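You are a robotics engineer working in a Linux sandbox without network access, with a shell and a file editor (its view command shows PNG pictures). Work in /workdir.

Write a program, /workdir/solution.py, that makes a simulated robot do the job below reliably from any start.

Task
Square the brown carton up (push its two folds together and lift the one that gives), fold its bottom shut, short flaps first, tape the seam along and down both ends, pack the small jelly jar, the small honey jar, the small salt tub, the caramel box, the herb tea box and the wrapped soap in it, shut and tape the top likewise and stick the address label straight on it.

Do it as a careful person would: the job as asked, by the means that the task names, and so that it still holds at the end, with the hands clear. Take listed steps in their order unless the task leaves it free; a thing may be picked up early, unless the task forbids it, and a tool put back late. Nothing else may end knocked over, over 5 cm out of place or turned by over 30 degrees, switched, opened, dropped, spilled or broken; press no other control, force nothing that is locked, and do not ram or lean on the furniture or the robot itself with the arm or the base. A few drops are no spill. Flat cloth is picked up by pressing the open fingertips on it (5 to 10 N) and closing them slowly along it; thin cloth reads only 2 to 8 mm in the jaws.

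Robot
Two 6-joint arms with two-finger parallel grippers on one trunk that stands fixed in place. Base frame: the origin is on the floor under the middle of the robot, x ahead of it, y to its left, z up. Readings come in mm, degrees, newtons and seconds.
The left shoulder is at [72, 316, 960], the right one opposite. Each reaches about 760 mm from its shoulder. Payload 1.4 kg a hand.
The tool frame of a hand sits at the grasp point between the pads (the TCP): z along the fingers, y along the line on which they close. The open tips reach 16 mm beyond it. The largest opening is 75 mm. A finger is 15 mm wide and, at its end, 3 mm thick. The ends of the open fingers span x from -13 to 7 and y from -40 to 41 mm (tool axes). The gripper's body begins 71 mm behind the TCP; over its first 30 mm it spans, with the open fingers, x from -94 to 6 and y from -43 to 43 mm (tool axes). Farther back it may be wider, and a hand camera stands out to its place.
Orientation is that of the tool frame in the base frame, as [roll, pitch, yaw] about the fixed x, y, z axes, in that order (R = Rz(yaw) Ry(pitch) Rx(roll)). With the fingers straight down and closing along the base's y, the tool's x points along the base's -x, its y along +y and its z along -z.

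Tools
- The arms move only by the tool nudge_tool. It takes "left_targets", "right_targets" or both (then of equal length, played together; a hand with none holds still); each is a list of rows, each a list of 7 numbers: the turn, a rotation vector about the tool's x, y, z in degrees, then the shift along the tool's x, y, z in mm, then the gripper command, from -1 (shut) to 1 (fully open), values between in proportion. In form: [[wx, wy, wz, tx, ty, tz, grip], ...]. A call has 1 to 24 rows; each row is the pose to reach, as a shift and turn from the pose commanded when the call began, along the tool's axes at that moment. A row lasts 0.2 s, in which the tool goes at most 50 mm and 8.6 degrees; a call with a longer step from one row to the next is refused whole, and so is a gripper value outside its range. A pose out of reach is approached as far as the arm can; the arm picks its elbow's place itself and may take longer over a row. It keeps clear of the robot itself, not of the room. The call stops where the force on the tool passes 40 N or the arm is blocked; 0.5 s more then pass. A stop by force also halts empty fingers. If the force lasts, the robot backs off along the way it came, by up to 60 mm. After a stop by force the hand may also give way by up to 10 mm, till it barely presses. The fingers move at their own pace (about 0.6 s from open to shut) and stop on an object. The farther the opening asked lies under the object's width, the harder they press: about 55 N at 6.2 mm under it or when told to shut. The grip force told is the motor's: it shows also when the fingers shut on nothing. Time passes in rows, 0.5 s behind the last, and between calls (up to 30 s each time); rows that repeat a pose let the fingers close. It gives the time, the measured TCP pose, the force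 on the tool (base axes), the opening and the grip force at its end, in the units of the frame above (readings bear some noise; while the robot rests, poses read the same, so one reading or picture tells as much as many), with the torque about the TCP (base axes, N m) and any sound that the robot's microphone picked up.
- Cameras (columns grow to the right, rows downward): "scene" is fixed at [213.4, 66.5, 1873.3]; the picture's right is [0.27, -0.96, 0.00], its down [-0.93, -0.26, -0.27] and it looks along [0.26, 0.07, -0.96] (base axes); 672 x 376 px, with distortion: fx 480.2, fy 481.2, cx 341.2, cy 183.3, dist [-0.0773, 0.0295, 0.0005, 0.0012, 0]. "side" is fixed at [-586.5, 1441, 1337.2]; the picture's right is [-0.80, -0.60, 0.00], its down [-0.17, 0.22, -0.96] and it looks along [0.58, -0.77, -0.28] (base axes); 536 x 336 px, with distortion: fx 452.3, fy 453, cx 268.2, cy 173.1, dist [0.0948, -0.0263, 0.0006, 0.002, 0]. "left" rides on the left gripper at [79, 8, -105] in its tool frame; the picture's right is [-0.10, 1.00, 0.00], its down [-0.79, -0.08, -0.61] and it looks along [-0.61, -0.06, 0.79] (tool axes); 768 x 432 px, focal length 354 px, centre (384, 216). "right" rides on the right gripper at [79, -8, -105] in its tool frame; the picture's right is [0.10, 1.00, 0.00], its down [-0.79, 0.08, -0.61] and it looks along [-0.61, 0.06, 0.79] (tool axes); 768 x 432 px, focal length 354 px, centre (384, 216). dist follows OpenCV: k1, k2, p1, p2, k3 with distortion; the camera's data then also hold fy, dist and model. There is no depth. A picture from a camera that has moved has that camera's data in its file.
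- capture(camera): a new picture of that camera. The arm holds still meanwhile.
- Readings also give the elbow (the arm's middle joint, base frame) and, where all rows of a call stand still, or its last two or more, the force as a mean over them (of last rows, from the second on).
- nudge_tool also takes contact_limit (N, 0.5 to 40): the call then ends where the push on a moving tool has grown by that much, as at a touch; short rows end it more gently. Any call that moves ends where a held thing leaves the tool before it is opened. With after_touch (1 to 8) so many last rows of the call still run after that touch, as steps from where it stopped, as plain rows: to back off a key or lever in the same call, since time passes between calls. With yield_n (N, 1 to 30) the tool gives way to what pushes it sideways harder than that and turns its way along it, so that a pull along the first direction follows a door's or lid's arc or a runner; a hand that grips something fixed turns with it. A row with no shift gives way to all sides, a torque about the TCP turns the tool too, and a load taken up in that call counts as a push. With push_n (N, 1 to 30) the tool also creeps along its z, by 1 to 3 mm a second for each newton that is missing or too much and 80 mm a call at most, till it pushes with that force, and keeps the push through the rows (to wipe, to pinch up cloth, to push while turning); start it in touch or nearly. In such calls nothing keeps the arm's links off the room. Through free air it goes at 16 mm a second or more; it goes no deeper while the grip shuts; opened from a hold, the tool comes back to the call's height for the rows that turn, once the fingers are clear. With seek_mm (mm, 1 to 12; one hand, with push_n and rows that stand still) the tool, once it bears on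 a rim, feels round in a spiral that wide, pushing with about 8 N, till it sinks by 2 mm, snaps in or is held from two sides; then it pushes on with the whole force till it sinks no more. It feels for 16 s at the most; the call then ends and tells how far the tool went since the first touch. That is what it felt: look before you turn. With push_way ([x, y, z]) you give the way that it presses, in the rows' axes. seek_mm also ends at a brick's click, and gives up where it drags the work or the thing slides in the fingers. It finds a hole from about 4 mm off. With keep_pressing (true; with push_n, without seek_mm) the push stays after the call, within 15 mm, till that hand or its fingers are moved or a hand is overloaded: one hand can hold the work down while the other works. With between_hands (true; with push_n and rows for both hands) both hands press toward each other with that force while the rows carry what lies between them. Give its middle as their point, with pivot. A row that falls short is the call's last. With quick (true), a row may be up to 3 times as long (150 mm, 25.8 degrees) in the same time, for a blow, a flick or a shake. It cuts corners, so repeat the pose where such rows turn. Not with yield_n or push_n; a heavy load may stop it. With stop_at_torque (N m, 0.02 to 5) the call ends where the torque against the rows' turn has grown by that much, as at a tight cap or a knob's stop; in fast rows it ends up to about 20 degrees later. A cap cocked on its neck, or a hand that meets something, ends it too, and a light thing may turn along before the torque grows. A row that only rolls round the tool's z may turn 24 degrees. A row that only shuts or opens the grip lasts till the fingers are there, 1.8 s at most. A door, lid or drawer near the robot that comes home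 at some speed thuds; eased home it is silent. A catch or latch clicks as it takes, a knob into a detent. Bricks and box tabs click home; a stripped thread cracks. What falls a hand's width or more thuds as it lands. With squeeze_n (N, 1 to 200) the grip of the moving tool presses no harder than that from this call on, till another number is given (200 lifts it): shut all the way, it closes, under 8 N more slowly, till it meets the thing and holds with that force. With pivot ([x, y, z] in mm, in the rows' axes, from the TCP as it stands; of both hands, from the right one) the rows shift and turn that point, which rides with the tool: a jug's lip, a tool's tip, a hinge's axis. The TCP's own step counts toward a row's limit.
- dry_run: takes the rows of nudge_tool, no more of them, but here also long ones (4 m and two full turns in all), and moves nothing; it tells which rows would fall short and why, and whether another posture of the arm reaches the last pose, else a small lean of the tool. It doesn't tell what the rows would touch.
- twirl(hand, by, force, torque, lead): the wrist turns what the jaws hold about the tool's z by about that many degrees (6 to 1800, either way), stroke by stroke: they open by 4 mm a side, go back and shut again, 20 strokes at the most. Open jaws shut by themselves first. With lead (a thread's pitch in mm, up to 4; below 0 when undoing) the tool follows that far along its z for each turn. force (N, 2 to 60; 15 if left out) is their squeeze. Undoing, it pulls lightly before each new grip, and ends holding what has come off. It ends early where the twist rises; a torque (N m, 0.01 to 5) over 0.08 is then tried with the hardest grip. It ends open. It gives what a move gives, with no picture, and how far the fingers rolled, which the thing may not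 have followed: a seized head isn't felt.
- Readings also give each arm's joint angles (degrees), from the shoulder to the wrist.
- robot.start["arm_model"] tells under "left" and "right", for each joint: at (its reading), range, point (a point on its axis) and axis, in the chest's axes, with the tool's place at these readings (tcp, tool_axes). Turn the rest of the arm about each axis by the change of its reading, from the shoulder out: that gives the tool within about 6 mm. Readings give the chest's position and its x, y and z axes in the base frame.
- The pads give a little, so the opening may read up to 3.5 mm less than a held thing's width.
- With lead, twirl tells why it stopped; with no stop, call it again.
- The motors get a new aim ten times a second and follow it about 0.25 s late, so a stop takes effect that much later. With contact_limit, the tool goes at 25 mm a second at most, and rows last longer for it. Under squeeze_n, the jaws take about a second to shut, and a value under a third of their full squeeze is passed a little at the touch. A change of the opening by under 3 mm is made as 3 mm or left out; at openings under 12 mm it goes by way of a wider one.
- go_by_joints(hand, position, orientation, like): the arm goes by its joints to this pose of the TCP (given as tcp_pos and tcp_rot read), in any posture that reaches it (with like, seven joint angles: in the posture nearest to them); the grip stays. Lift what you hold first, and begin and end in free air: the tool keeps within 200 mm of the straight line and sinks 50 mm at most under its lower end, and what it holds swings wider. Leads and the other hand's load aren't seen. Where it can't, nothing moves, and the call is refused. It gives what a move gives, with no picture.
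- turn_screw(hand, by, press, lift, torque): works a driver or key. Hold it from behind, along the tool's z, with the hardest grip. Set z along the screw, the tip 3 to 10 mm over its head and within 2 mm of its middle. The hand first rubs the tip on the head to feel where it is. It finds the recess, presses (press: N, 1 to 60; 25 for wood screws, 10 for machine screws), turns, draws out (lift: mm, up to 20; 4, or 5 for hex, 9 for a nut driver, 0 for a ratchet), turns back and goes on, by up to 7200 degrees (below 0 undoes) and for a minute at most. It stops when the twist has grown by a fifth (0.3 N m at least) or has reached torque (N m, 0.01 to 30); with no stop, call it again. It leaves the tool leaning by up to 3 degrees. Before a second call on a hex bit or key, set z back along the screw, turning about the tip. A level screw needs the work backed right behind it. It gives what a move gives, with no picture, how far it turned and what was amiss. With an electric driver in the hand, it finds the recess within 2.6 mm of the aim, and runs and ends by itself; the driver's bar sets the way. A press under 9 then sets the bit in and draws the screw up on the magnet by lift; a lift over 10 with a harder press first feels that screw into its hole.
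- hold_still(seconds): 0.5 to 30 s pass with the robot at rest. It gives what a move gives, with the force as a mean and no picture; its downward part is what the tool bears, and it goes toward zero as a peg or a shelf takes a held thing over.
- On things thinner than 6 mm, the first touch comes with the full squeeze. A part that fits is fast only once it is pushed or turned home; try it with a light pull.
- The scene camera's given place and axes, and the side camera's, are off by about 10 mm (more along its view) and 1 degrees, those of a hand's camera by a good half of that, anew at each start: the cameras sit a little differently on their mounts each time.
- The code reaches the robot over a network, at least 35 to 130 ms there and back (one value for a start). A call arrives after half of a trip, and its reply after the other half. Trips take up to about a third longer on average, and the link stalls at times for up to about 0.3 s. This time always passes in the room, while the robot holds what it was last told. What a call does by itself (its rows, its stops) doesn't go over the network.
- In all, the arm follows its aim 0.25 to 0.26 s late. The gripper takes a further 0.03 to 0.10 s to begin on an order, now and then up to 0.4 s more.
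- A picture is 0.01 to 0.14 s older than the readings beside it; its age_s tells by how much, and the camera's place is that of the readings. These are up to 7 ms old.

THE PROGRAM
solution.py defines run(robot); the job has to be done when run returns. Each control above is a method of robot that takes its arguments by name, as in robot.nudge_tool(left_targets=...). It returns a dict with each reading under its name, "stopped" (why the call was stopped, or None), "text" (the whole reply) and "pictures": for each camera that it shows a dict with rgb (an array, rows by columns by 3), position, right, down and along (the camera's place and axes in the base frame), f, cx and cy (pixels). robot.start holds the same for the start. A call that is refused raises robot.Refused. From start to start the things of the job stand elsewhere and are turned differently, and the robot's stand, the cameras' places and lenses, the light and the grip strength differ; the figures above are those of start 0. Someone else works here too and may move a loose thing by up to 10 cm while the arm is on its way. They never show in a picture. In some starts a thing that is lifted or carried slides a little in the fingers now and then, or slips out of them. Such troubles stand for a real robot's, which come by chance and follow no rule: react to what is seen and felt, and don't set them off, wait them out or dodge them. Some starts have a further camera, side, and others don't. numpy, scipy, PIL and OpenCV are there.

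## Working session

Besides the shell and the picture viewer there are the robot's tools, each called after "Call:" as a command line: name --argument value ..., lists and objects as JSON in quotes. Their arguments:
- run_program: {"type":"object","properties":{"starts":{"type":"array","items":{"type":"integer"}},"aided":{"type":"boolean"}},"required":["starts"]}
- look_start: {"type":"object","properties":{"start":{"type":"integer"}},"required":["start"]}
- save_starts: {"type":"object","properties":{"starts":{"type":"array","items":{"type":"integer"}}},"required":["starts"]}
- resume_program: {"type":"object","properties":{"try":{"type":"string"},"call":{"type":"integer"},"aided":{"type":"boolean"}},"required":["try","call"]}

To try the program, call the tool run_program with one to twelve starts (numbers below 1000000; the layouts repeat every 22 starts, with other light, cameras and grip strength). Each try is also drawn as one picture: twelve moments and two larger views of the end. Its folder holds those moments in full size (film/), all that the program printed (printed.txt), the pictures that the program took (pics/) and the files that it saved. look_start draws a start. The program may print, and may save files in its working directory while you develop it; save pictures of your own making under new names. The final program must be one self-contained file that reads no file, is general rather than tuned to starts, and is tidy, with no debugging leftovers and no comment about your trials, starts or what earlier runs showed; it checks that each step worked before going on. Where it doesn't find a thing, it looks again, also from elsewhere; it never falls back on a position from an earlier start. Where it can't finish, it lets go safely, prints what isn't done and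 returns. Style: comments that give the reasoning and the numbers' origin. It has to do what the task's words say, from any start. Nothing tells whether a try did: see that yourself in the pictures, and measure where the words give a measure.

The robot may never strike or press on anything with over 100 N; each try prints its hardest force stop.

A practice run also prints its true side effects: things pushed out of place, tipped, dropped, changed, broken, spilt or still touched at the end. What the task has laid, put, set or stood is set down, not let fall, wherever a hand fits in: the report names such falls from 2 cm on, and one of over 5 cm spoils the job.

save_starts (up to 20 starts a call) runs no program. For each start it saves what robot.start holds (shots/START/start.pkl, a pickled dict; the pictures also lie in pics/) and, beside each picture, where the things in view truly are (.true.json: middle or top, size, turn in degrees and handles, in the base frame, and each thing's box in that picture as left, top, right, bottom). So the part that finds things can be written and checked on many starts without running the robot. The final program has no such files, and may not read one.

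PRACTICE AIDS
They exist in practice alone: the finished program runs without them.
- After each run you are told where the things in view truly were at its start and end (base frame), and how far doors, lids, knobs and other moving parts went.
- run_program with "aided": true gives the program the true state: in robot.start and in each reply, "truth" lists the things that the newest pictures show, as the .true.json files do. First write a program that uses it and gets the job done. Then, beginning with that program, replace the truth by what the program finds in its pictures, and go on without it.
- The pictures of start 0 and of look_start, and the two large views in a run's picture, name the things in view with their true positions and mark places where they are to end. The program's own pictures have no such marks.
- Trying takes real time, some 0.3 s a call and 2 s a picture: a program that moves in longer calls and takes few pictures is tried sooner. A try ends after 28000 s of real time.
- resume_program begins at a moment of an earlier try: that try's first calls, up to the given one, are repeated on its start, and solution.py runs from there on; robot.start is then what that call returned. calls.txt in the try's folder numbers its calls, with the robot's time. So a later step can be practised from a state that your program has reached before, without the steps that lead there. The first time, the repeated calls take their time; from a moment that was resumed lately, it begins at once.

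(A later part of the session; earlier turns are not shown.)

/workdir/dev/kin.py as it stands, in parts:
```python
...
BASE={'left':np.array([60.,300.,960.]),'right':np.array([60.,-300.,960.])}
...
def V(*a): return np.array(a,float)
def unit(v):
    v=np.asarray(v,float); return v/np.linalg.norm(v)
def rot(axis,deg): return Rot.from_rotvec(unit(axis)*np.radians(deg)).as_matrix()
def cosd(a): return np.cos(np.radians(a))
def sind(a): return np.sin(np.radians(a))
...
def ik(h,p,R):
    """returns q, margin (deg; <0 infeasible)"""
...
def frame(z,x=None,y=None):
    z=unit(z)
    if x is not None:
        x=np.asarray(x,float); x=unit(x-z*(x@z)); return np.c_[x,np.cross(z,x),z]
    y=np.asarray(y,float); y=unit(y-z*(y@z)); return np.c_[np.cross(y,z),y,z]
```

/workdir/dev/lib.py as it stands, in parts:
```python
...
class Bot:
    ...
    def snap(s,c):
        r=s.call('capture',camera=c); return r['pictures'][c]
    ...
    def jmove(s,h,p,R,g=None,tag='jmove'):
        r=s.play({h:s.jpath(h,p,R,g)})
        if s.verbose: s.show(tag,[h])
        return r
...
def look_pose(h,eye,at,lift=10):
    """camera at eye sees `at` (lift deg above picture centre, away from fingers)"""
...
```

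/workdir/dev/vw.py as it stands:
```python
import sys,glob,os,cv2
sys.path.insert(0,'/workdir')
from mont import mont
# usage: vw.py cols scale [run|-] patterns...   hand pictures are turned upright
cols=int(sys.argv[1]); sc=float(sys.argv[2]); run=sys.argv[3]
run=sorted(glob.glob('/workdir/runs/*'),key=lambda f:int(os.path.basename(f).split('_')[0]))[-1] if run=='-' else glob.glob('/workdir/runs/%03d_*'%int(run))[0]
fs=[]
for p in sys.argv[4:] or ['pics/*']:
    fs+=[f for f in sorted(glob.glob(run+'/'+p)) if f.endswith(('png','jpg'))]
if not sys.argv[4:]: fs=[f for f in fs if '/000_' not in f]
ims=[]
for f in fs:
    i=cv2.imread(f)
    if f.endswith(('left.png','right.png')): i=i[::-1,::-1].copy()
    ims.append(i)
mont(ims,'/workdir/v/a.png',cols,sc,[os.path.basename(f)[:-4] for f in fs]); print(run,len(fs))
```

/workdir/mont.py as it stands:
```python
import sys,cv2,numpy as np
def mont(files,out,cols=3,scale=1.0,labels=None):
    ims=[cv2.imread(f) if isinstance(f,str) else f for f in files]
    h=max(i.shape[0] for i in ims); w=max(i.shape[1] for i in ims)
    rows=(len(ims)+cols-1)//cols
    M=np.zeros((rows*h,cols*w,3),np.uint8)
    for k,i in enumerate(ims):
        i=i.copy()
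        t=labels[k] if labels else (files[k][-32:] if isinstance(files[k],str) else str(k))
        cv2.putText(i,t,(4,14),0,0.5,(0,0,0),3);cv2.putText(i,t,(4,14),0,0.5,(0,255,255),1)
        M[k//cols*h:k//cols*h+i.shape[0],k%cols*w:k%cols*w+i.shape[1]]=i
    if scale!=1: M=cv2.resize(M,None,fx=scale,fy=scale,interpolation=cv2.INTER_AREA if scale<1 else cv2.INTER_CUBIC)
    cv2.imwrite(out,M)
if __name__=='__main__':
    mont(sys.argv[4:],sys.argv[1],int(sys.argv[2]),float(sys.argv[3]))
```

View /workdir/v/a.png

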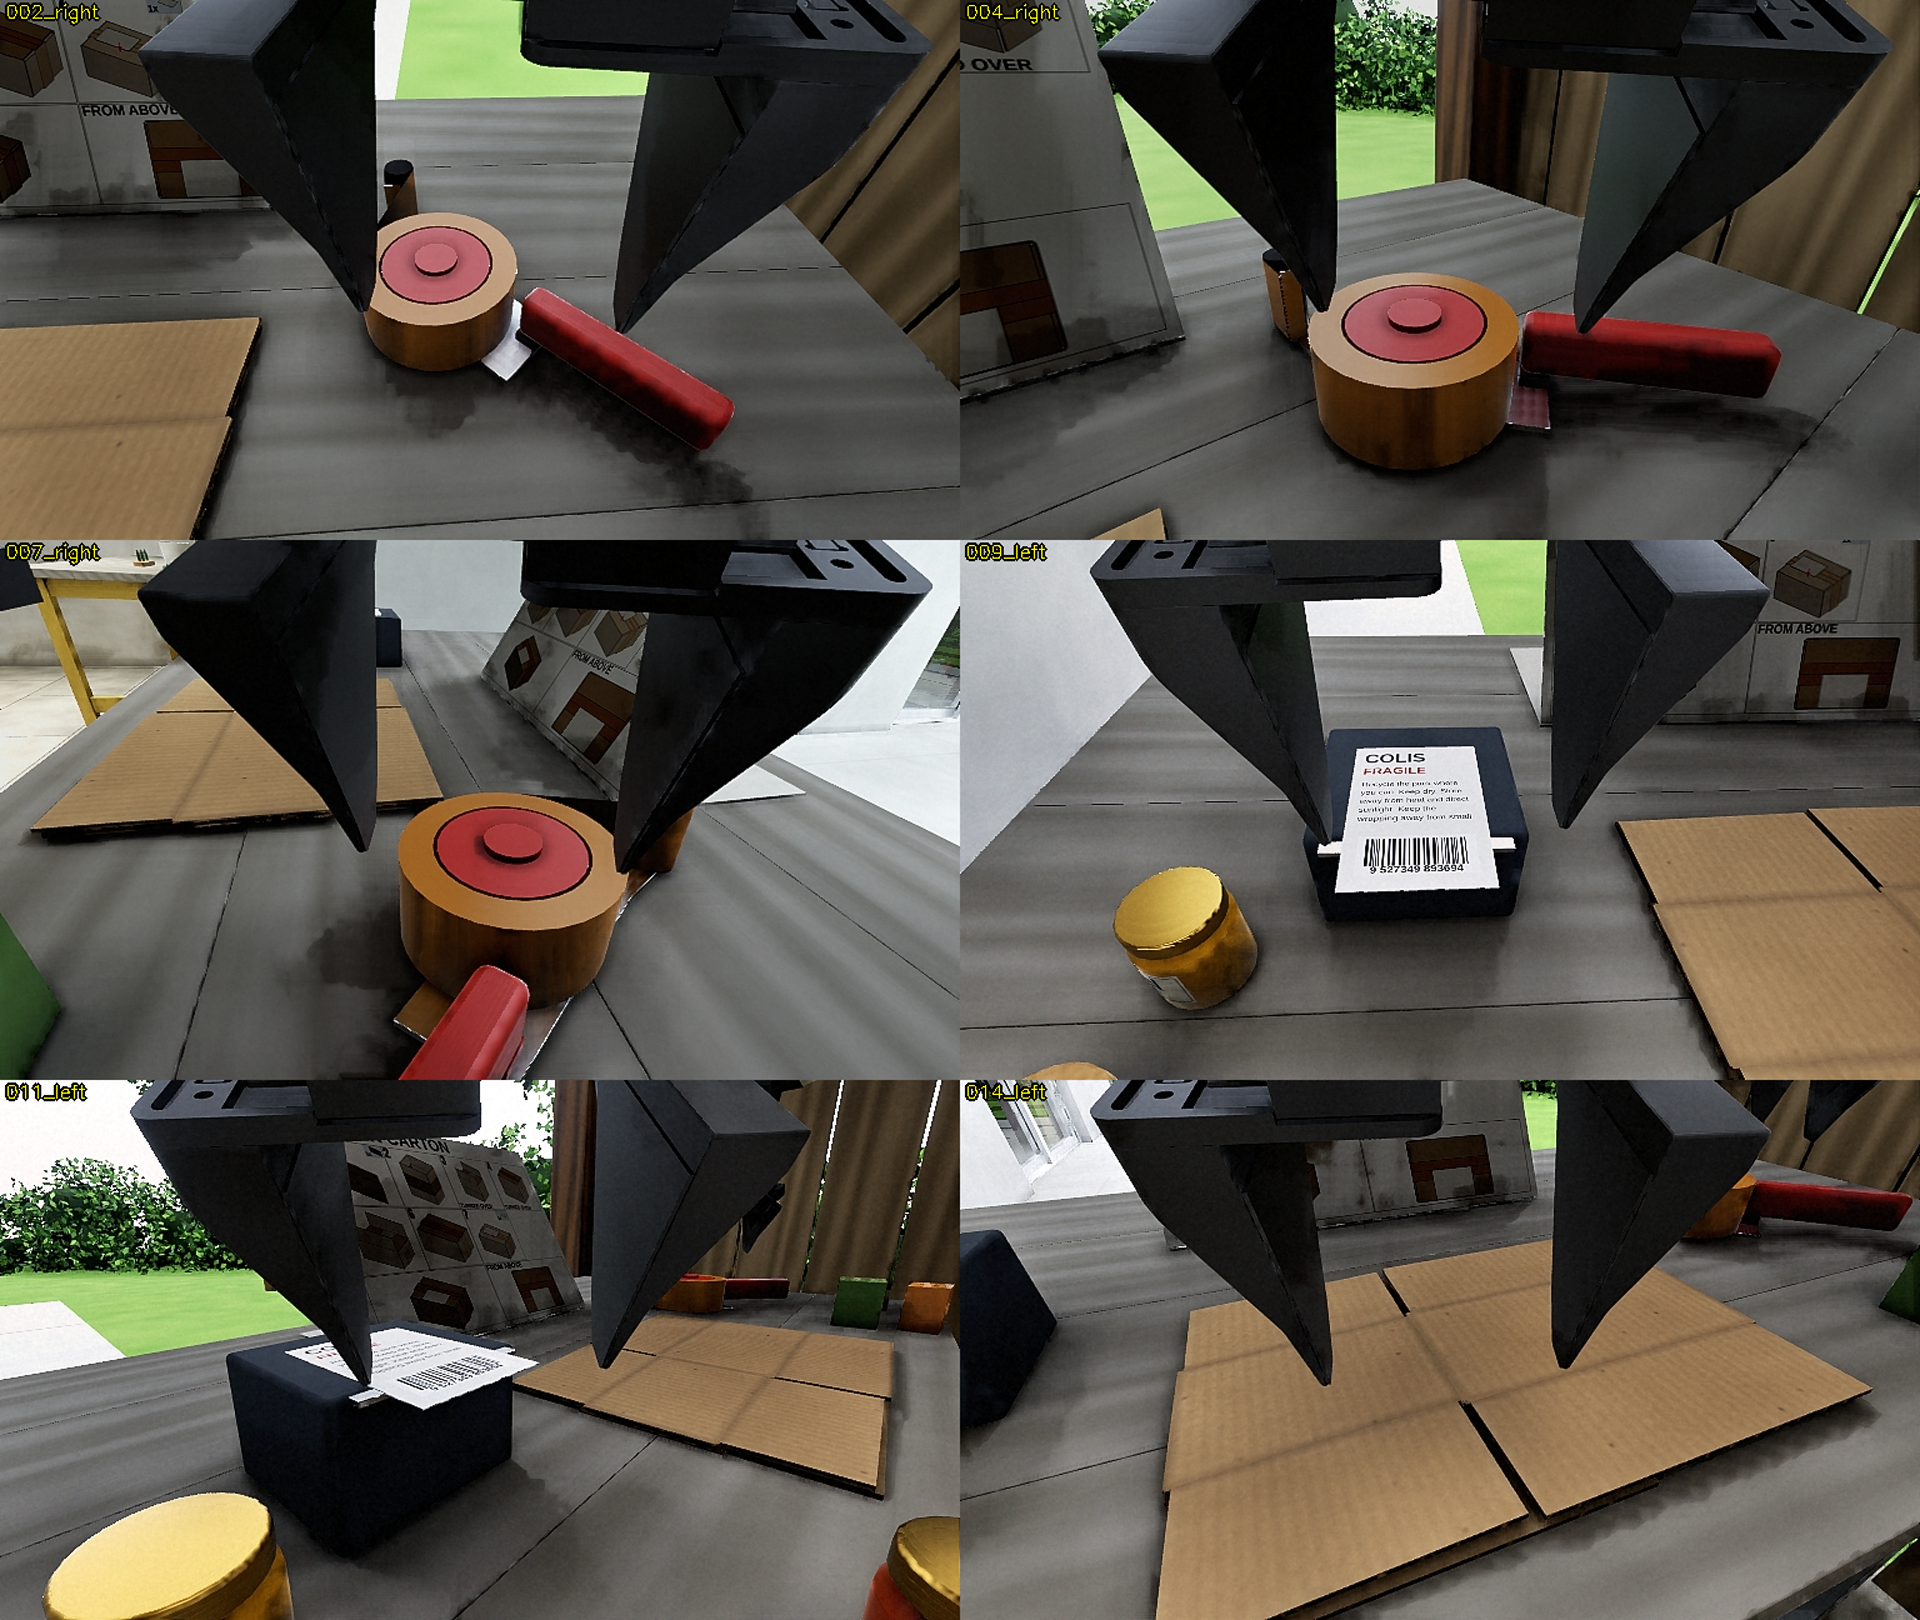

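View /workdir/runs/004_start0/film.png

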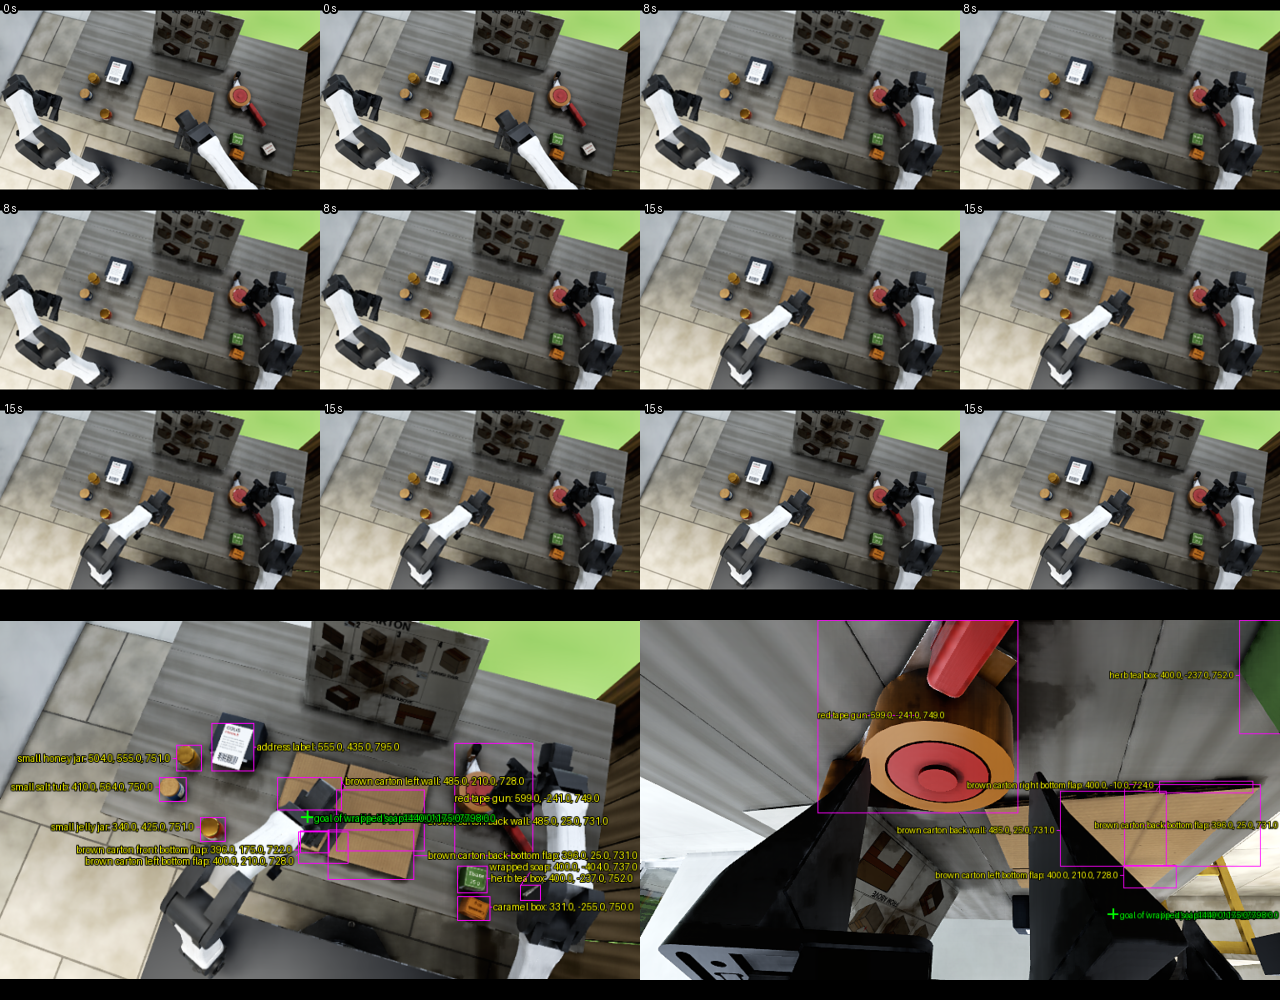

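```bash
cd /workdir; cat > solution.py <<'E'
import sys; sys.path.insert(0,'/workdir/dev')
from lib import *
def run(robot):
    b=Bot(robot)
    for h,eye,at,l in [('right',[520,20,1020],[820,40,900],20),('right',[590,-20,960],[820,-20,860],20),('right',[560,70,1010],[850,70,960],20),('right',[520,-80,900],[690,-170,750],20),
      ('right',[540,-330,900],[690,-170,750],20),('right',[560,-150,950],[690,-170,750],20)]:
        p,R=look_pose(h,eye,at,l); print(p,ik(h,p,R))
        if ik(h,p,R)[1]<0: continue
        b.jmove(h,p,R,-1); b.snap(h)
    b.jmove('right',V(400,-300,950),frame(-Z,y=Y))
    for h,eye,at,l in [('left',[590,170,960],[820,170,860],20),('left',[560,170,1010],[850,170,960],20),('left',[520,50,850],[690,-170,750],20)]:
        p,R=look_pose(h,eye,at,l); print(p,ik(h,p,R))
        if ik(h,p,R)[1]<0: continue
        b.jmove(h,p,R,-1); b.snap(h)
E
cd dev; python3 -c "
from lib import *
for h,eye,at,l in [('right',[520,20,1020],[820,40,900],20),('right',[590,-20,960],[820,-20,860],20),('right',[560,70,1010],[850,70,960],20),('right',[520,-80,900],[690,-170,750],20),('right',[540,-330,900],[690,-170,750],20),('right',[560,-150,950],[690,-170,750],20),('left',[590,170,960],[820,170,860],20),('left',[560,170,1010],[850,170,960],20),('left',[520,50,850],[690,-170,750],20)]:
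    p,R=look_pose(h,eye,at,l); print(p,ik(h,p,R))
"
```

```text
[ 650.5   36.7 1014.5] (array([ 34. ,  64.7,  13.8,  55.1, 112.8,  20.2]), np.float64(-67.94784552768812))
[721.1 -12.  950.5] (array([ 27. ,  71.8,  13.8,  48.9, 110. ,  18.5]), np.float64(-86.43485266505905))
[ 689.6   78.  1031.9] (array([ 37. ,  67.4,  13.8,  41.8, 122.3,  19.1]), np.float64(-87.75212218354574))
[ 633.8 -131.2  858.1] (array([ 20.5,  75.9,  13.8,  65.9, 115. ,  42.9]), np.float64(-19.12276751768644))
[ 621.  -231.9  866. ] (array([  2.1,  52.3,  58.9,  39.8,  64.3, -38. ]), np.float64(33.11356951881081))
[ 664.5 -158.   870.4] (array([13.3, 75.1, 13.8, 76.5, 95.8, 21.3]), np.float64(-95.63400789304825))
[721.1 162.  950.5] (array([ 13.7,  70.2,  13.8,  48. , 100.3,   9.1]), np.float64(-33.88823513011795))
[ 689.6  162.  1031.9] (array([ 15.4,  44.7,  51.1,  22.4, 103.6,   7.2]), np.float64(25.32390284295265))
[594.  -58.9 849. ] (array([ 30.4,  58.1,  61.1,  10.2,  72.8, -13.7]), np.float64(35.35770451354387))
```

```bash
cd /workdir; cat >> dev/lib.py <<'E'
def look_near(h,eye,at,lift=15):
    eye=np.asarray(eye,float)
    for k in range(60):
        p,R=look_pose(h,eye,at,lift)
        if ik(h,p,R)[1]>6: return p,R
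        eye=eye+unit((BASE[h]-eye)*V(1,1,0))*8
    raise Exception('no look')
E
cat > solution.py <<'E'
import sys; sys.path.insert(0,'/workdir/dev')
from lib import *
def run(robot):
    b=Bot(robot); b.verbose=False
    for h,eye,at,l in [('right',[540,-330,900],[690,-170,750],20),('right',[520,-80,900],[690,-170,750],20),('right',[590,-20,960],[820,-20,860],20)]:
        p,R=look_near(h,eye,at,l); b.jmove(h,p,R,-1); b.snap(h)
    b.jmove('right',V(400,-300,950),frame(-Z,y=Y))
    for h,eye,at,l in [('left',[570,150,980],[820,150,860],20),('left',[570,130,1030],[850,130,960],20),('left',[530,40,850],[690,-170,750],20)]:
        p,R=look_near(h,eye,at,l); b.jmove(h,p,R,-1); b.snap(h)
E
```

```text
(no output)
```

Call:
run_program --starts '[0]'

```text
start 0: the program ran to its end; ended at 18 s after 13 calls; force stops 0; side effects: none; picture: runs/005_start0/film.png
truly, at the start (base frame, mm): brown carton middle [485.0, 175.0, 722.0], turned -90.0 degrees; small jelly jar middle [340.0, 425.0, 751.0], turned -107.0 degrees; brown carton inside top [440.0, 175.0, 798.0], turned -90.0 degrees; small honey jar middle [504.0, 555.0, 751.0], turned -140.0 degrees; small salt tub middle [410.0, 564.0, 750.0], turned 30.0 degrees; caramel box middle [331.0, -255.0, 750.0], turned 83.0 degrees; herb tea box middle [400.0, -237.0, 752.0], turned -87.0 degrees; wrapped soap middle [400.0, -404.0, 737.0], turned -46.0 degrees; address label middle [555.0, 435.0, 795.0], turned -90.0 degrees; brown carton back bottom flap middle [396.0, 25.0, 731.0], turned to 0.0 degrees (shut 90.0, open 0.0); brown carton back wall middle [485.0, 25.0, 731.0], turned to 178.0 degrees (shut 90.0, open 0.0); brown carton front bottom flap middle [396.0, 175.0, 722.0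], turned to 0.0 degrees (shut 90.0, open 0.0); brown carton left bottom flap middle [400.0, 210.0, 728.0], turned to 0.0 degrees (shut 90.0, open 0.0); brown carton back top flap middle [574.0, 25.0, 731.0], turned to 0.0 degrees (shut 90.0, open 0.0); brown carton left wall middle [485.0, 210.0, 728.0], turned to 2.0 degrees (shut 90.0, open 0.0); brown carton front top flap middle [574.0, 175.0, 722.0], turned to 0.0 degrees (shut 90.0, open 0.0)
truly, at the end (base frame, mm): brown carton middle [485.0, 175.0, 722.0], turned -90.0 degrees; small jelly jar middle [340.0, 425.0, 751.0], turned -107.0 degrees; brown carton inside top [440.0, 175.0, 798.0], turned -90.0 degrees; small honey jar middle [504.0, 555.0, 751.0], turned -140.0 degrees; small salt tub middle [410.0, 564.0, 750.0], turned 30.0 degrees; caramel box middle [331.0, -255.0, 750.0], turned 83.0 degrees; herb tea box middle [400.0, -237.0, 752.0], turned -87.0 degrees; wrapped soap middle [400.0, -404.0, 737.0], turned -46.0 degrees; address label middle [555.0, 435.0, 795.0], turned -90.0 degrees; brown carton right top flap middle [570.0, -10.0, 724.0], turned to -0.0 degrees (shut 90.0, open 0.0); brown carton back top flap middle [574.0, 25.0, 731.0], turned to 0.0 degrees (shut 90.0, open 0.0); brown carton right wall middle [485.0, -10.0, 724.0], turned to 2.0 degrees (shut 90.0, open 0.0); red tape gun middle [599.0, -241.0, 749.0], turned 45.0 degrees; brown carton back wall middle [485.0, 25.0, 731.0], turned to 178.0 degrees (shut 90.0, open 0.0); brown carton right bottom flap middle [400.0, -10.0, 724.0], turned to -0.0 degrees (shut 90.0, open 0.0); brown carton back bottom flap middle [396.0, 25.0, 731.0], turned to 0.0 degrees (shut 90.0, open 0.0)
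truly, parts that move: brown carton back bottom flap turns from 90 (shut) to 0 (open) degrees: 0 at the start, 0 to 0 on the way, 0 at the end; brown carton back wall turns from 90 (shut) to 0 (open) degrees: 178 at the start, 178 to 178 on the way, 178 at the end; brown carton front bottom flap turns from 90 (shut) to 0 (open) degrees: 0 at the start, 0 to 0 on the way, 0 at the end; brown carton left bottom flap turns from 90 (shut) to 0 (open) degrees: 0 at the start, 0 to 0 on the way, 0 at the end; brown carton back top flap turns from 90 (shut) to 0 (open) degrees: 0 at the start, 0 to 0 on the way, 0 at the end; brown carton left wall turns from 90 (shut) to 0 (open) degrees: 2 at the start, 2 to 2 on the way, 2 at the end; brown carton front top flap turns from 90 (shut) to 0 (open) degrees: 0 at the start, 0 to 0 on the way, 0 at the end; brown carton right top flap turns from 90 (shut) to 0 (open) degrees: -0 at the start, -0 to -0 on the way, -0 at the end
```

```bash
cd /workdir; python3 dev/vw.py 2 1.3 -
```

```text
/workdir/runs/005_start0 6
```

View /workdir/v/a.png

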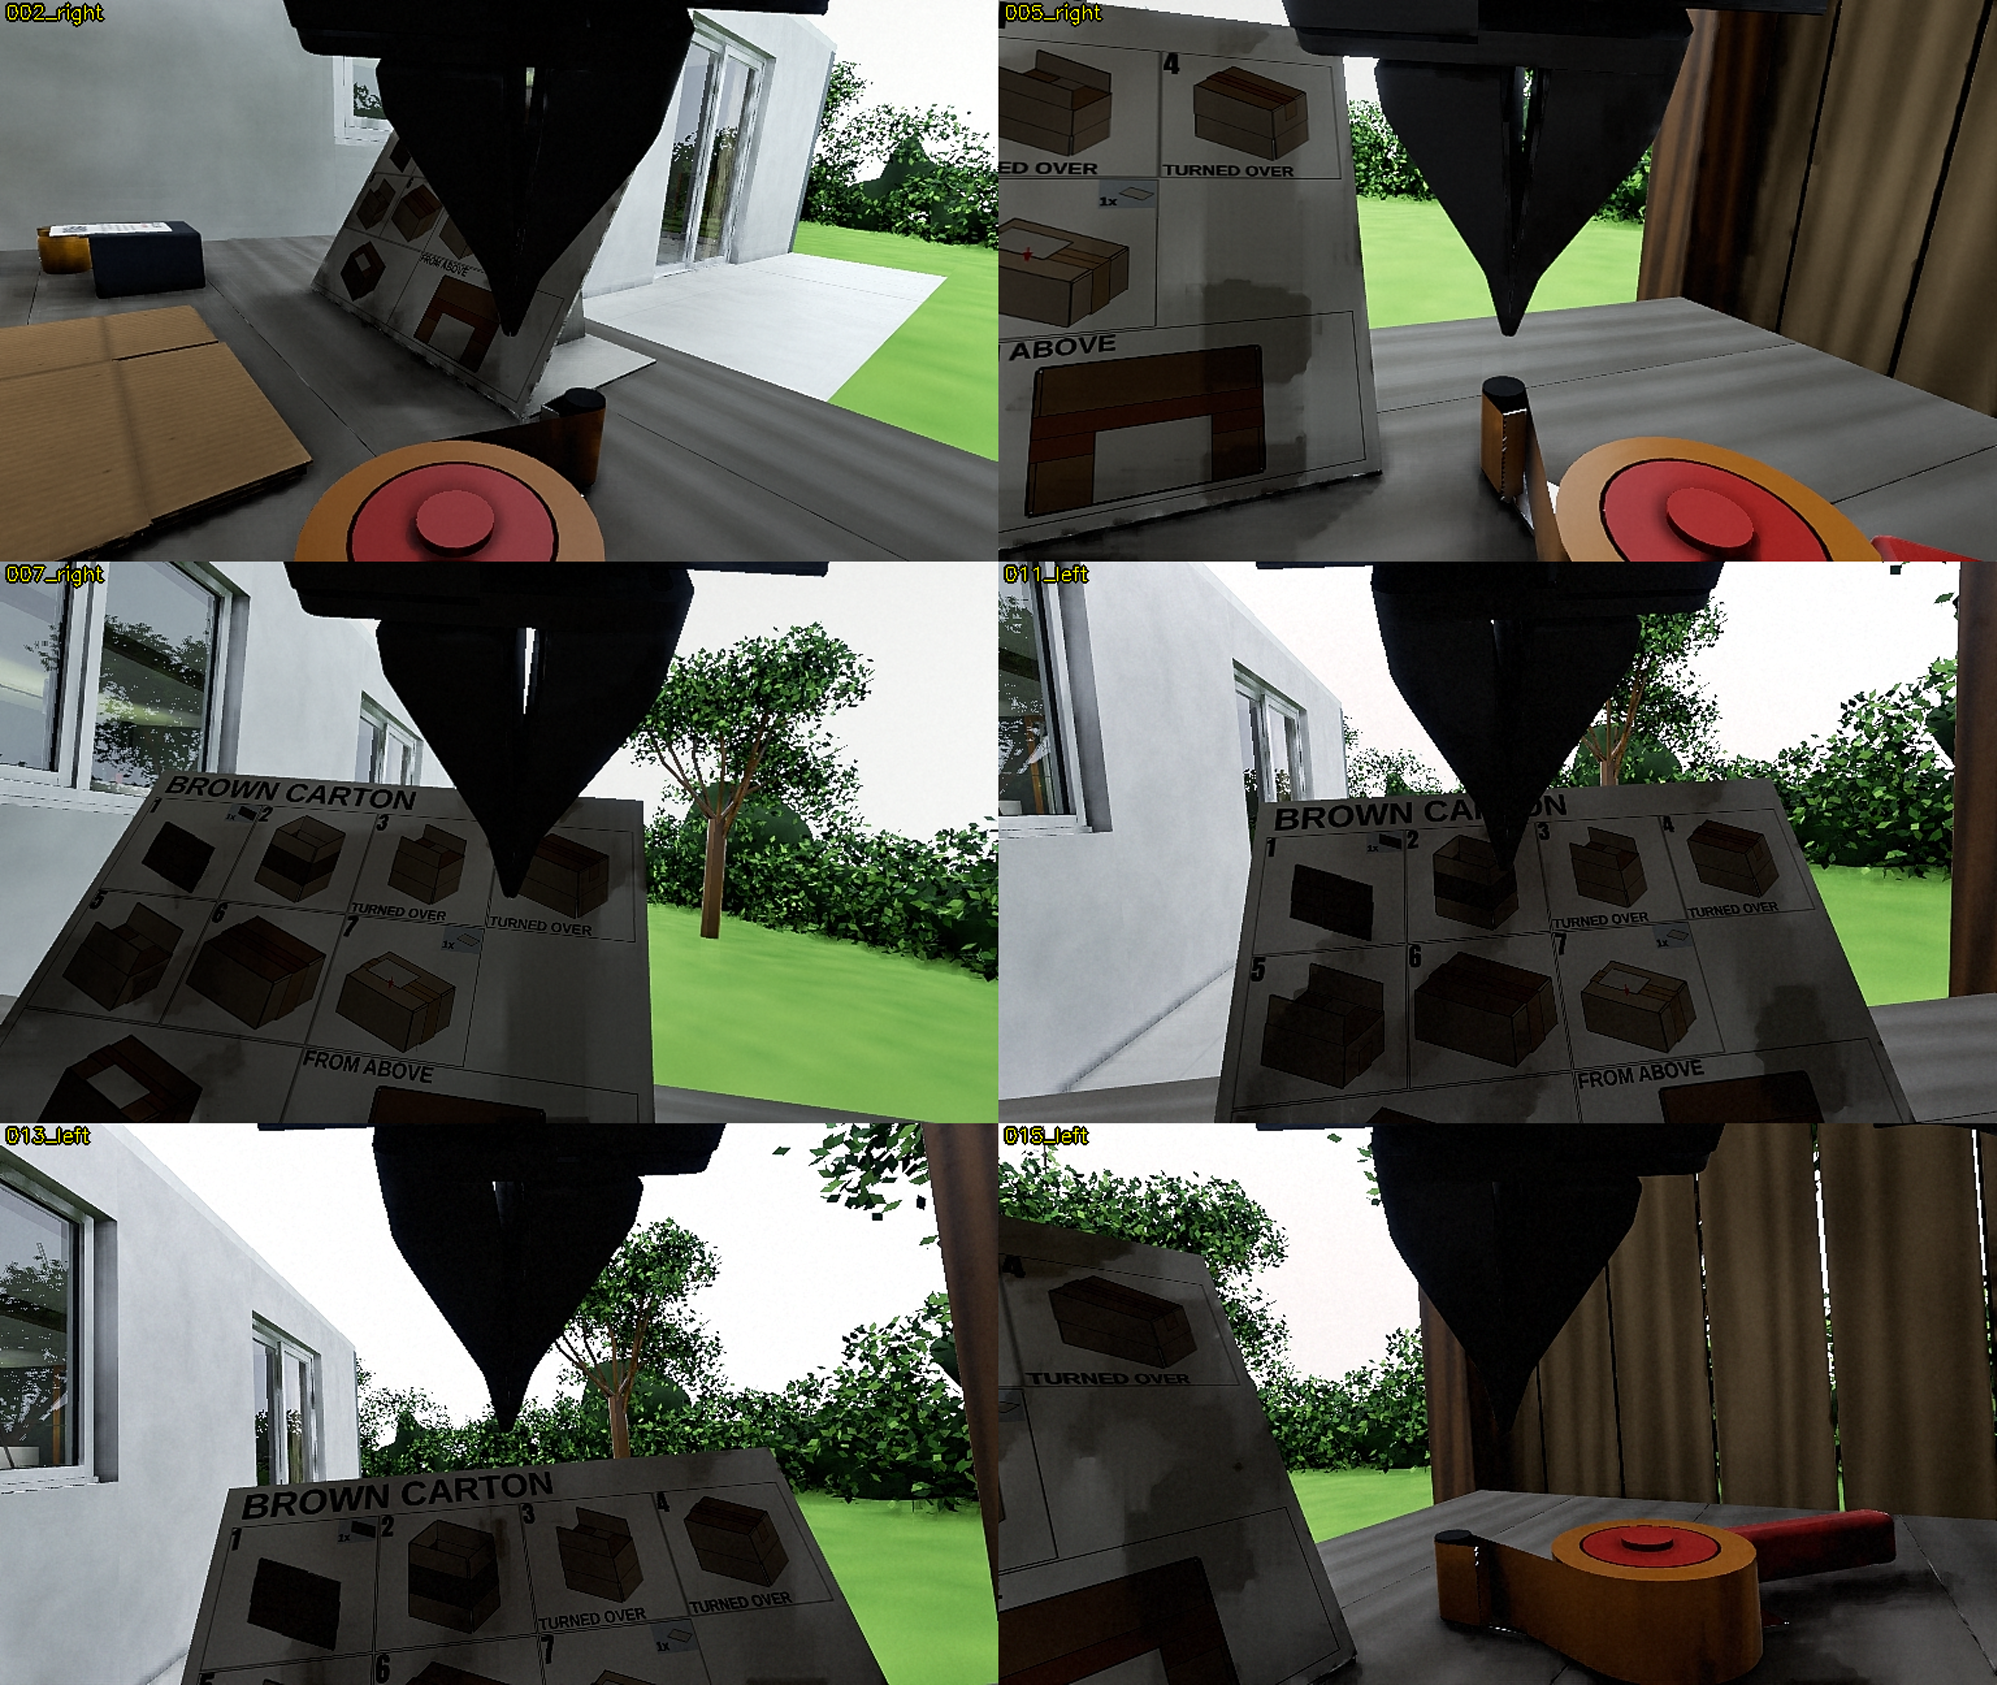

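```bash
cd /workdir; python3 - <<'E'
import cv2,numpy as np
from mont import mont
def c(f,x0,y0,x1,y1,s,g=0.55):
    i=cv2.imread('runs/005_start0/pics/'+f)[::-1,::-1][y0:y1,x0:x1]
    i=(255*(i/255.)**g).astype(np.uint8)
    return cv2.resize(i,None,fx=s,fy=s,interpolation=cv2.INTER_CUBIC)
mont([c('005_right.png',340,270,480,432,4),c('015_left.png',320,290,460,410,4.5),c('002_right.png',340,280,490,400,4.3),c('005_right.png',0,20,280,260,2.3),c('007_right.png',20,160,510,420,1.35),c('011_left.png',190,190,600,400,1.6)],'v/a.png',3)
E
python3 - <<'E'
import json,glob
for f in sorted(glob.glob('/workdir/shots/*/pics/*.true.json')):
    for t in json.load(open(f))['things']:
        if 'gun' in t['name']: print(f[15:40],t); break
E
```

```text
10/pics/000_left.true.jso {'name': 'red tape gun', 'centre': [599.0, -191.0, 749.0], 'size': [307.0, 125.0, 58.0], 'yaw': 45.0, 'tilt': 0, 'foot_top_z': [720.0, 778.0], 'handles': [[545.0, -269.0, 749.0]], 'box': [0, 332, 129, 412]}
10/pics/000_right.true.js {'name': 'red tape gun', 'centre': [599.0, -191.0, 749.0], 'size': [307.0, 125.0, 58.0], 'yaw': 45.0, 'tilt': 0, 'foot_top_z': [720.0, 778.0], 'handles': [[545.0, -269.0, 749.0]], 'box': [102, 224, 293, 366]}
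10/pics/000_scene.true.js {'name': 'red tape gun', 'centre': [599.0, -191.0, 749.0], 'size': [307.0, 125.0, 58.0], 'yaw': 45.0, 'tilt': 0, 'foot_top_z': [720.0, 778.0], 'handles': [[545.0, -269.0, 749.0]], 'box': [399, 59, 483, 109]}
10/pics/000_side.true.jso {'name': 'red tape gun', 'centre': [599.0, -191.0, 749.0], 'size': [307.0, 125.0, 58.0], 'yaw': 45.0, 'tilt': 0, 'foot_top_z': [720.0, 778.0], 'handles': [[545.0, -269.0, 749.0]], 'box': [245, 166, 323, 185]}
21/pics/000_left.true.jso {'name': 'red tape gun', 'centre': [656.0, -286.0, 749.0], 'size': [307.0, 125.0, 58.0], 'yaw': 52.0, 'tilt': 0, 'foot_top_z': [720.0, 778.0], 'handles': [[613.0, -370.0, 749.0]], 'box': [0, 299, 145, 384]}
21/pics/000_right.true.js {'name': 'red tape gun', 'centre': [656.0, -286.0, 749.0], 'size': [307.0, 125.0, 58.0], 'yaw': 52.0, 'tilt': 0, 'foot_top_z': [720.0, 778.0], 'handles': [[613.0, -370.0, 749.0]], 'box': [377, 232, 475, 336]}
21/pics/000_scene.true.js {'name': 'red tape gun', 'centre': [656.0, -286.0, 749.0], 'size': [307.0, 125.0, 58.0], 'yaw': 52.0, 'tilt': 0, 'foot_top_z': [720.0, 778.0], 'handles': [[613.0, -370.0, 749.0]], 'box': [406, 245, 442, 302]}
21/pics/000_side.true.jso {'name': 'red tape gun', 'centre': [656.0, -286.0, 749.0], 'size': [307.0, 125.0, 58.0], 'yaw': 52.0, 'tilt': 0, 'foot_top_z': [720.0, 778.0], 'handles': [[613.0, -370.0, 749.0]], 'box': [272, 111, 362, 134]}
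22/pics/000_left.true.jso {'name': 'red tape gun', 'centre': [599.0, -241.0, 749.0], 'size': [307.0, 125.0, 58.0], 'yaw': 45.0, 'tilt': 0, 'foot_top_z': [720.0, 778.0], 'handles': [[545.0, -319.0, 749.0]], 'box': [0, 239, 174, 336]}
22/pics/000_right.true.js {'name': 'red tape gun', 'centre': [599.0, -241.0, 749.0], 'size': [307.0, 125.0, 58.0], 'yaw': 45.0, 'tilt': 0, 'foot_top_z': [720.0, 778.0], 'handles': [[545.0, -319.0, 749.0]], 'box': [431, 174, 605, 295]}
22/pics/000_scene.true.js {'name': 'red tape gun', 'centre': [599.0, -241.0, 749.0], 'size': [307.0, 125.0, 58.0], 'yaw': 45.0, 'tilt': 0, 'foot_top_z': [720.0, 778.0], 'handles': [[545.0, -319.0, 749.0]], 'box': [367, 52, 447, 98]}
22/pics/000_side.true.jso {'name': 'red tape gun', 'centre': [599.0, -241.0, 749.0], 'size': [307.0, 125.0, 58.0], 'yaw': 45.0, 'tilt': 0, 'foot_top_z': [720.0, 778.0], 'handles': [[545.0, -319.0, 749.0]], 'box': [200, 110, 289, 138]}
6/pics/000_left.true.json {'name': 'red tape gun', 'centre': [632.0, -326.0, 749.0], 'size': [307.0, 125.0, 58.0], 'yaw': 33.0, 'tilt': 0, 'foot_top_z': [720.0, 778.0], 'handles': [[563.0, -392.0, 749.0]], 'box': [0, 302, 70, 396]}
6/pics/000_right.true.jso {'name': 'red tape gun', 'centre': [632.0, -326.0, 749.0], 'size': [307.0, 125.0, 58.0], 'yaw': 33.0, 'tilt': 0, 'foot_top_z': [720.0, 778.0], 'handles': [[563.0, -392.0, 749.0]], 'box': [388, 176, 481, 360]}
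6/pics/000_scene.true.jso {'name': 'red tape gun', 'centre': [632.0, -326.0, 749.0], 'size': [307.0, 125.0, 58.0], 'yaw': 33.0, 'tilt': 0, 'foot_top_z': [720.0, 778.0], 'handles': [[563.0, -392.0, 749.0]], 'box': [467, 184, 519, 291]}
6/pics/000_side.true.json {'name': 'red tape gun', 'centre': [632.0, -326.0, 749.0], 'size': [307.0, 125.0, 58.0], 'yaw': 33.0, 'tilt': 0, 'foot_top_z': [720.0, 778.0], 'handles': [[563.0, -392.0, 749.0]], 'box': [235, 121, 318, 134]}
7/pics/000_left.true.json {'name': 'red tape gun', 'centre': [700.0, -235.0, 749.0], 'size': [307.0, 125.0, 58.0], 'yaw': 46.0, 'tilt': 0, 'foot_top_z': [720.0, 778.0], 'handles': [[647.0, -314.0, 749.0]], 'box': [0, 271, 159, 343]}
7/pics/000_right.true.jso {'name': 'red tape gun', 'centre': [700.0, -235.0, 749.0], 'size': [307.0, 125.0, 58.0], 'yaw': 46.0, 'tilt': 0, 'foot_top_z': [720.0, 778.0], 'handles': [[647.0, -314.0, 749.0]], 'box': [401, 259, 477, 372]}
7/pics/000_scene.true.jso {'name': 'red tape gun', 'centre': [700.0, -235.0, 749.0], 'size': [307.0, 125.0, 58.0], 'yaw': 46.0, 'tilt': 0, 'foot_top_z': [720.0, 778.0], 'handles': [[647.0, -314.0, 749.0]], 'box': [424, 104, 495, 182]}
7/pics/000_side.true.json {'name': 'red tape gun', 'centre': [700.0, -235.0, 749.0], 'size': [307.0, 125.0, 58.0], 'yaw': 46.0, 'tilt': 0, 'foot_top_z': [720.0, 778.0], 'handles': [[647.0, -314.0, 749.0]], 'box': [228, 144, 324, 168]}
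```

View /workdir/v/a.png

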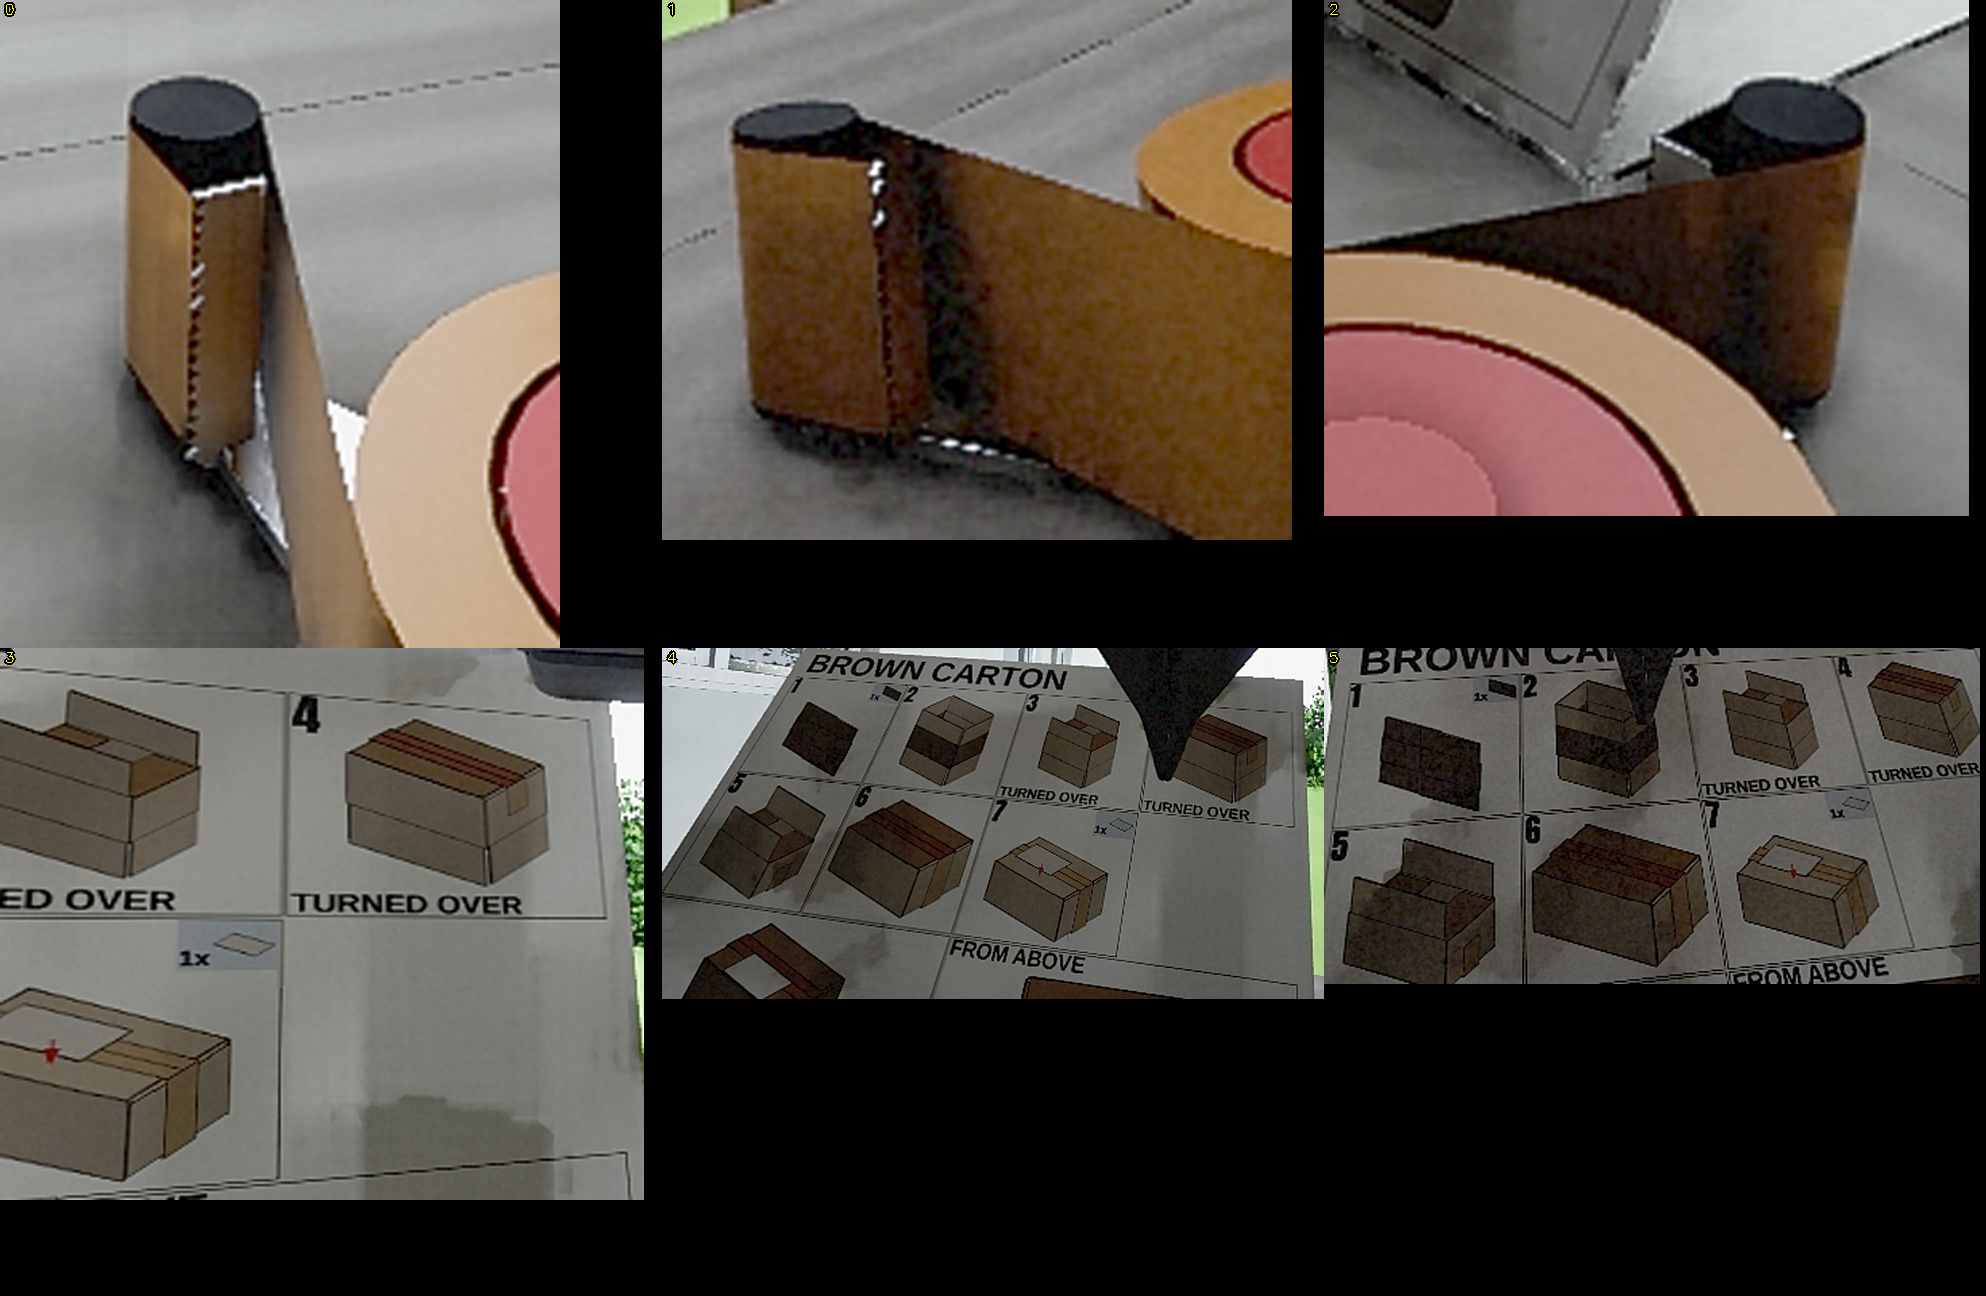

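```bash
cd /workdir; cat > dev/cam.py <<'E'
import json,cv2,numpy as np
from kin import *
def load(f):
    d=json.load(open(f[:-4]+'.json')); d={k:(np.array(v) if isinstance(v,list) else v) for k,v in d.items()}
    d['rgb']=cv2.imread(f)[:,:,::-1].copy(); return d
def camR(p): 
    M=np.c_[p['right'],p['down'],p['along']]; u,_,v=np.linalg.svd(M); return u@v
def Kd(p): return np.array([[p['f'],0,p['cx']],[0,p.get('fy',p['f']),p['cy']],[0,0,1.]]),np.array(p.get('dist',[0,0,0,0,0]),float)
def proj(p,P):
    K,d=Kd(p); Q=(np.asarray(P,float).reshape(-1,3)-p['position'])@camR(p)
    return cv2.projectPoints(Q,np.zeros(3),np.zeros(3),K,d)[0].reshape(-1,2)
def rays(p,uv):
    K,d=Kd(p); n=cv2.undistortPoints(np.asarray(uv,float).reshape(-1,1,2),K,d).reshape(-1,2)
    return np.c_[n,np.ones(len(n))]@camR(p).T
def onz(p,uv,z):
    r=rays(p,uv); return p['position']+r*((z-p['position'][2])/r[:,2])[:,None]
def ortho(p,x0,x1,y0,y1,z,s=1.0):
    xs=np.arange(x1,x0,-1/s); ys=np.arange(y1,y0,-1/s)
    G=np.stack(np.meshgrid(xs,ys,indexing='ij'),-1); P=np.c_[G.reshape(-1,2),np.full(G.shape[0]*G.shape[1],z)]
    uv=proj(p,P).reshape(G.shape).astype(np.float32)
    return cv2.remap(p['rgb'],uv[...,0],uv[...,1],cv2.INTER_CUBIC)
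E
cd dev; python3 - <<'E'
from cam import *
import sys; sys.path.insert(0,'/workdir')
from mont import mont
ims=[]
def poly(im,p,P,c):
    uv=proj(p,P)
    if (((np.array(P)-p['position'])@p['along'])>10).all(): cv2.polylines(im,[np.round(uv*4).astype(np.int32)],True,c,1,cv2.LINE_AA,2)
def box(im,p,c,s,yaw,z0,z1):
    R=rot(Z,yaw); 
    for z in (z0,z1): poly(im,p,[V(*c,z)+R@V(a*s[0]/2,b*s[1]/2,0) for a,b in [(-1,-1),(-1,1),(1,1),(1,-1)]],(0,255,0))
def cyl(im,p,c,r,z): poly(im,p,[V(c[0]+r*cosd(a),c[1]+r*sind(a),z) for a in range(0,360,15)],(0,255,0))
for f in ['004_start0/pics/000_right','004_start0/pics/000_left','004_start0/pics/007_right','004_start0/pics/009_left','004_start0/pics/011_left','004_start0/pics/014_left']:
    p=load('/workdir/runs/'+f+'.png'); im=p['rgb'][:,:,::-1].copy()
    box(im,p,(485,25),(220,254),-90,733,733);box(im,p,(485,210),(150,246),-90,730,730); box(im,p,(555,435),(76,114),-90,795,795)
    box(im,p,(400,-237),(50,50),-87,720,784);box(im,p,(331,-255),(52,40),83,720,780)
    cyl(im,p,(340,425),26,782);cyl(im,p,(504,555),26,782);cyl(im,p,(410,564),25,780)
    ims.append(im[::-1,::-1])
mont(ims,'/workdir/v/a.png',2)
E
```

```text
(no output)
```

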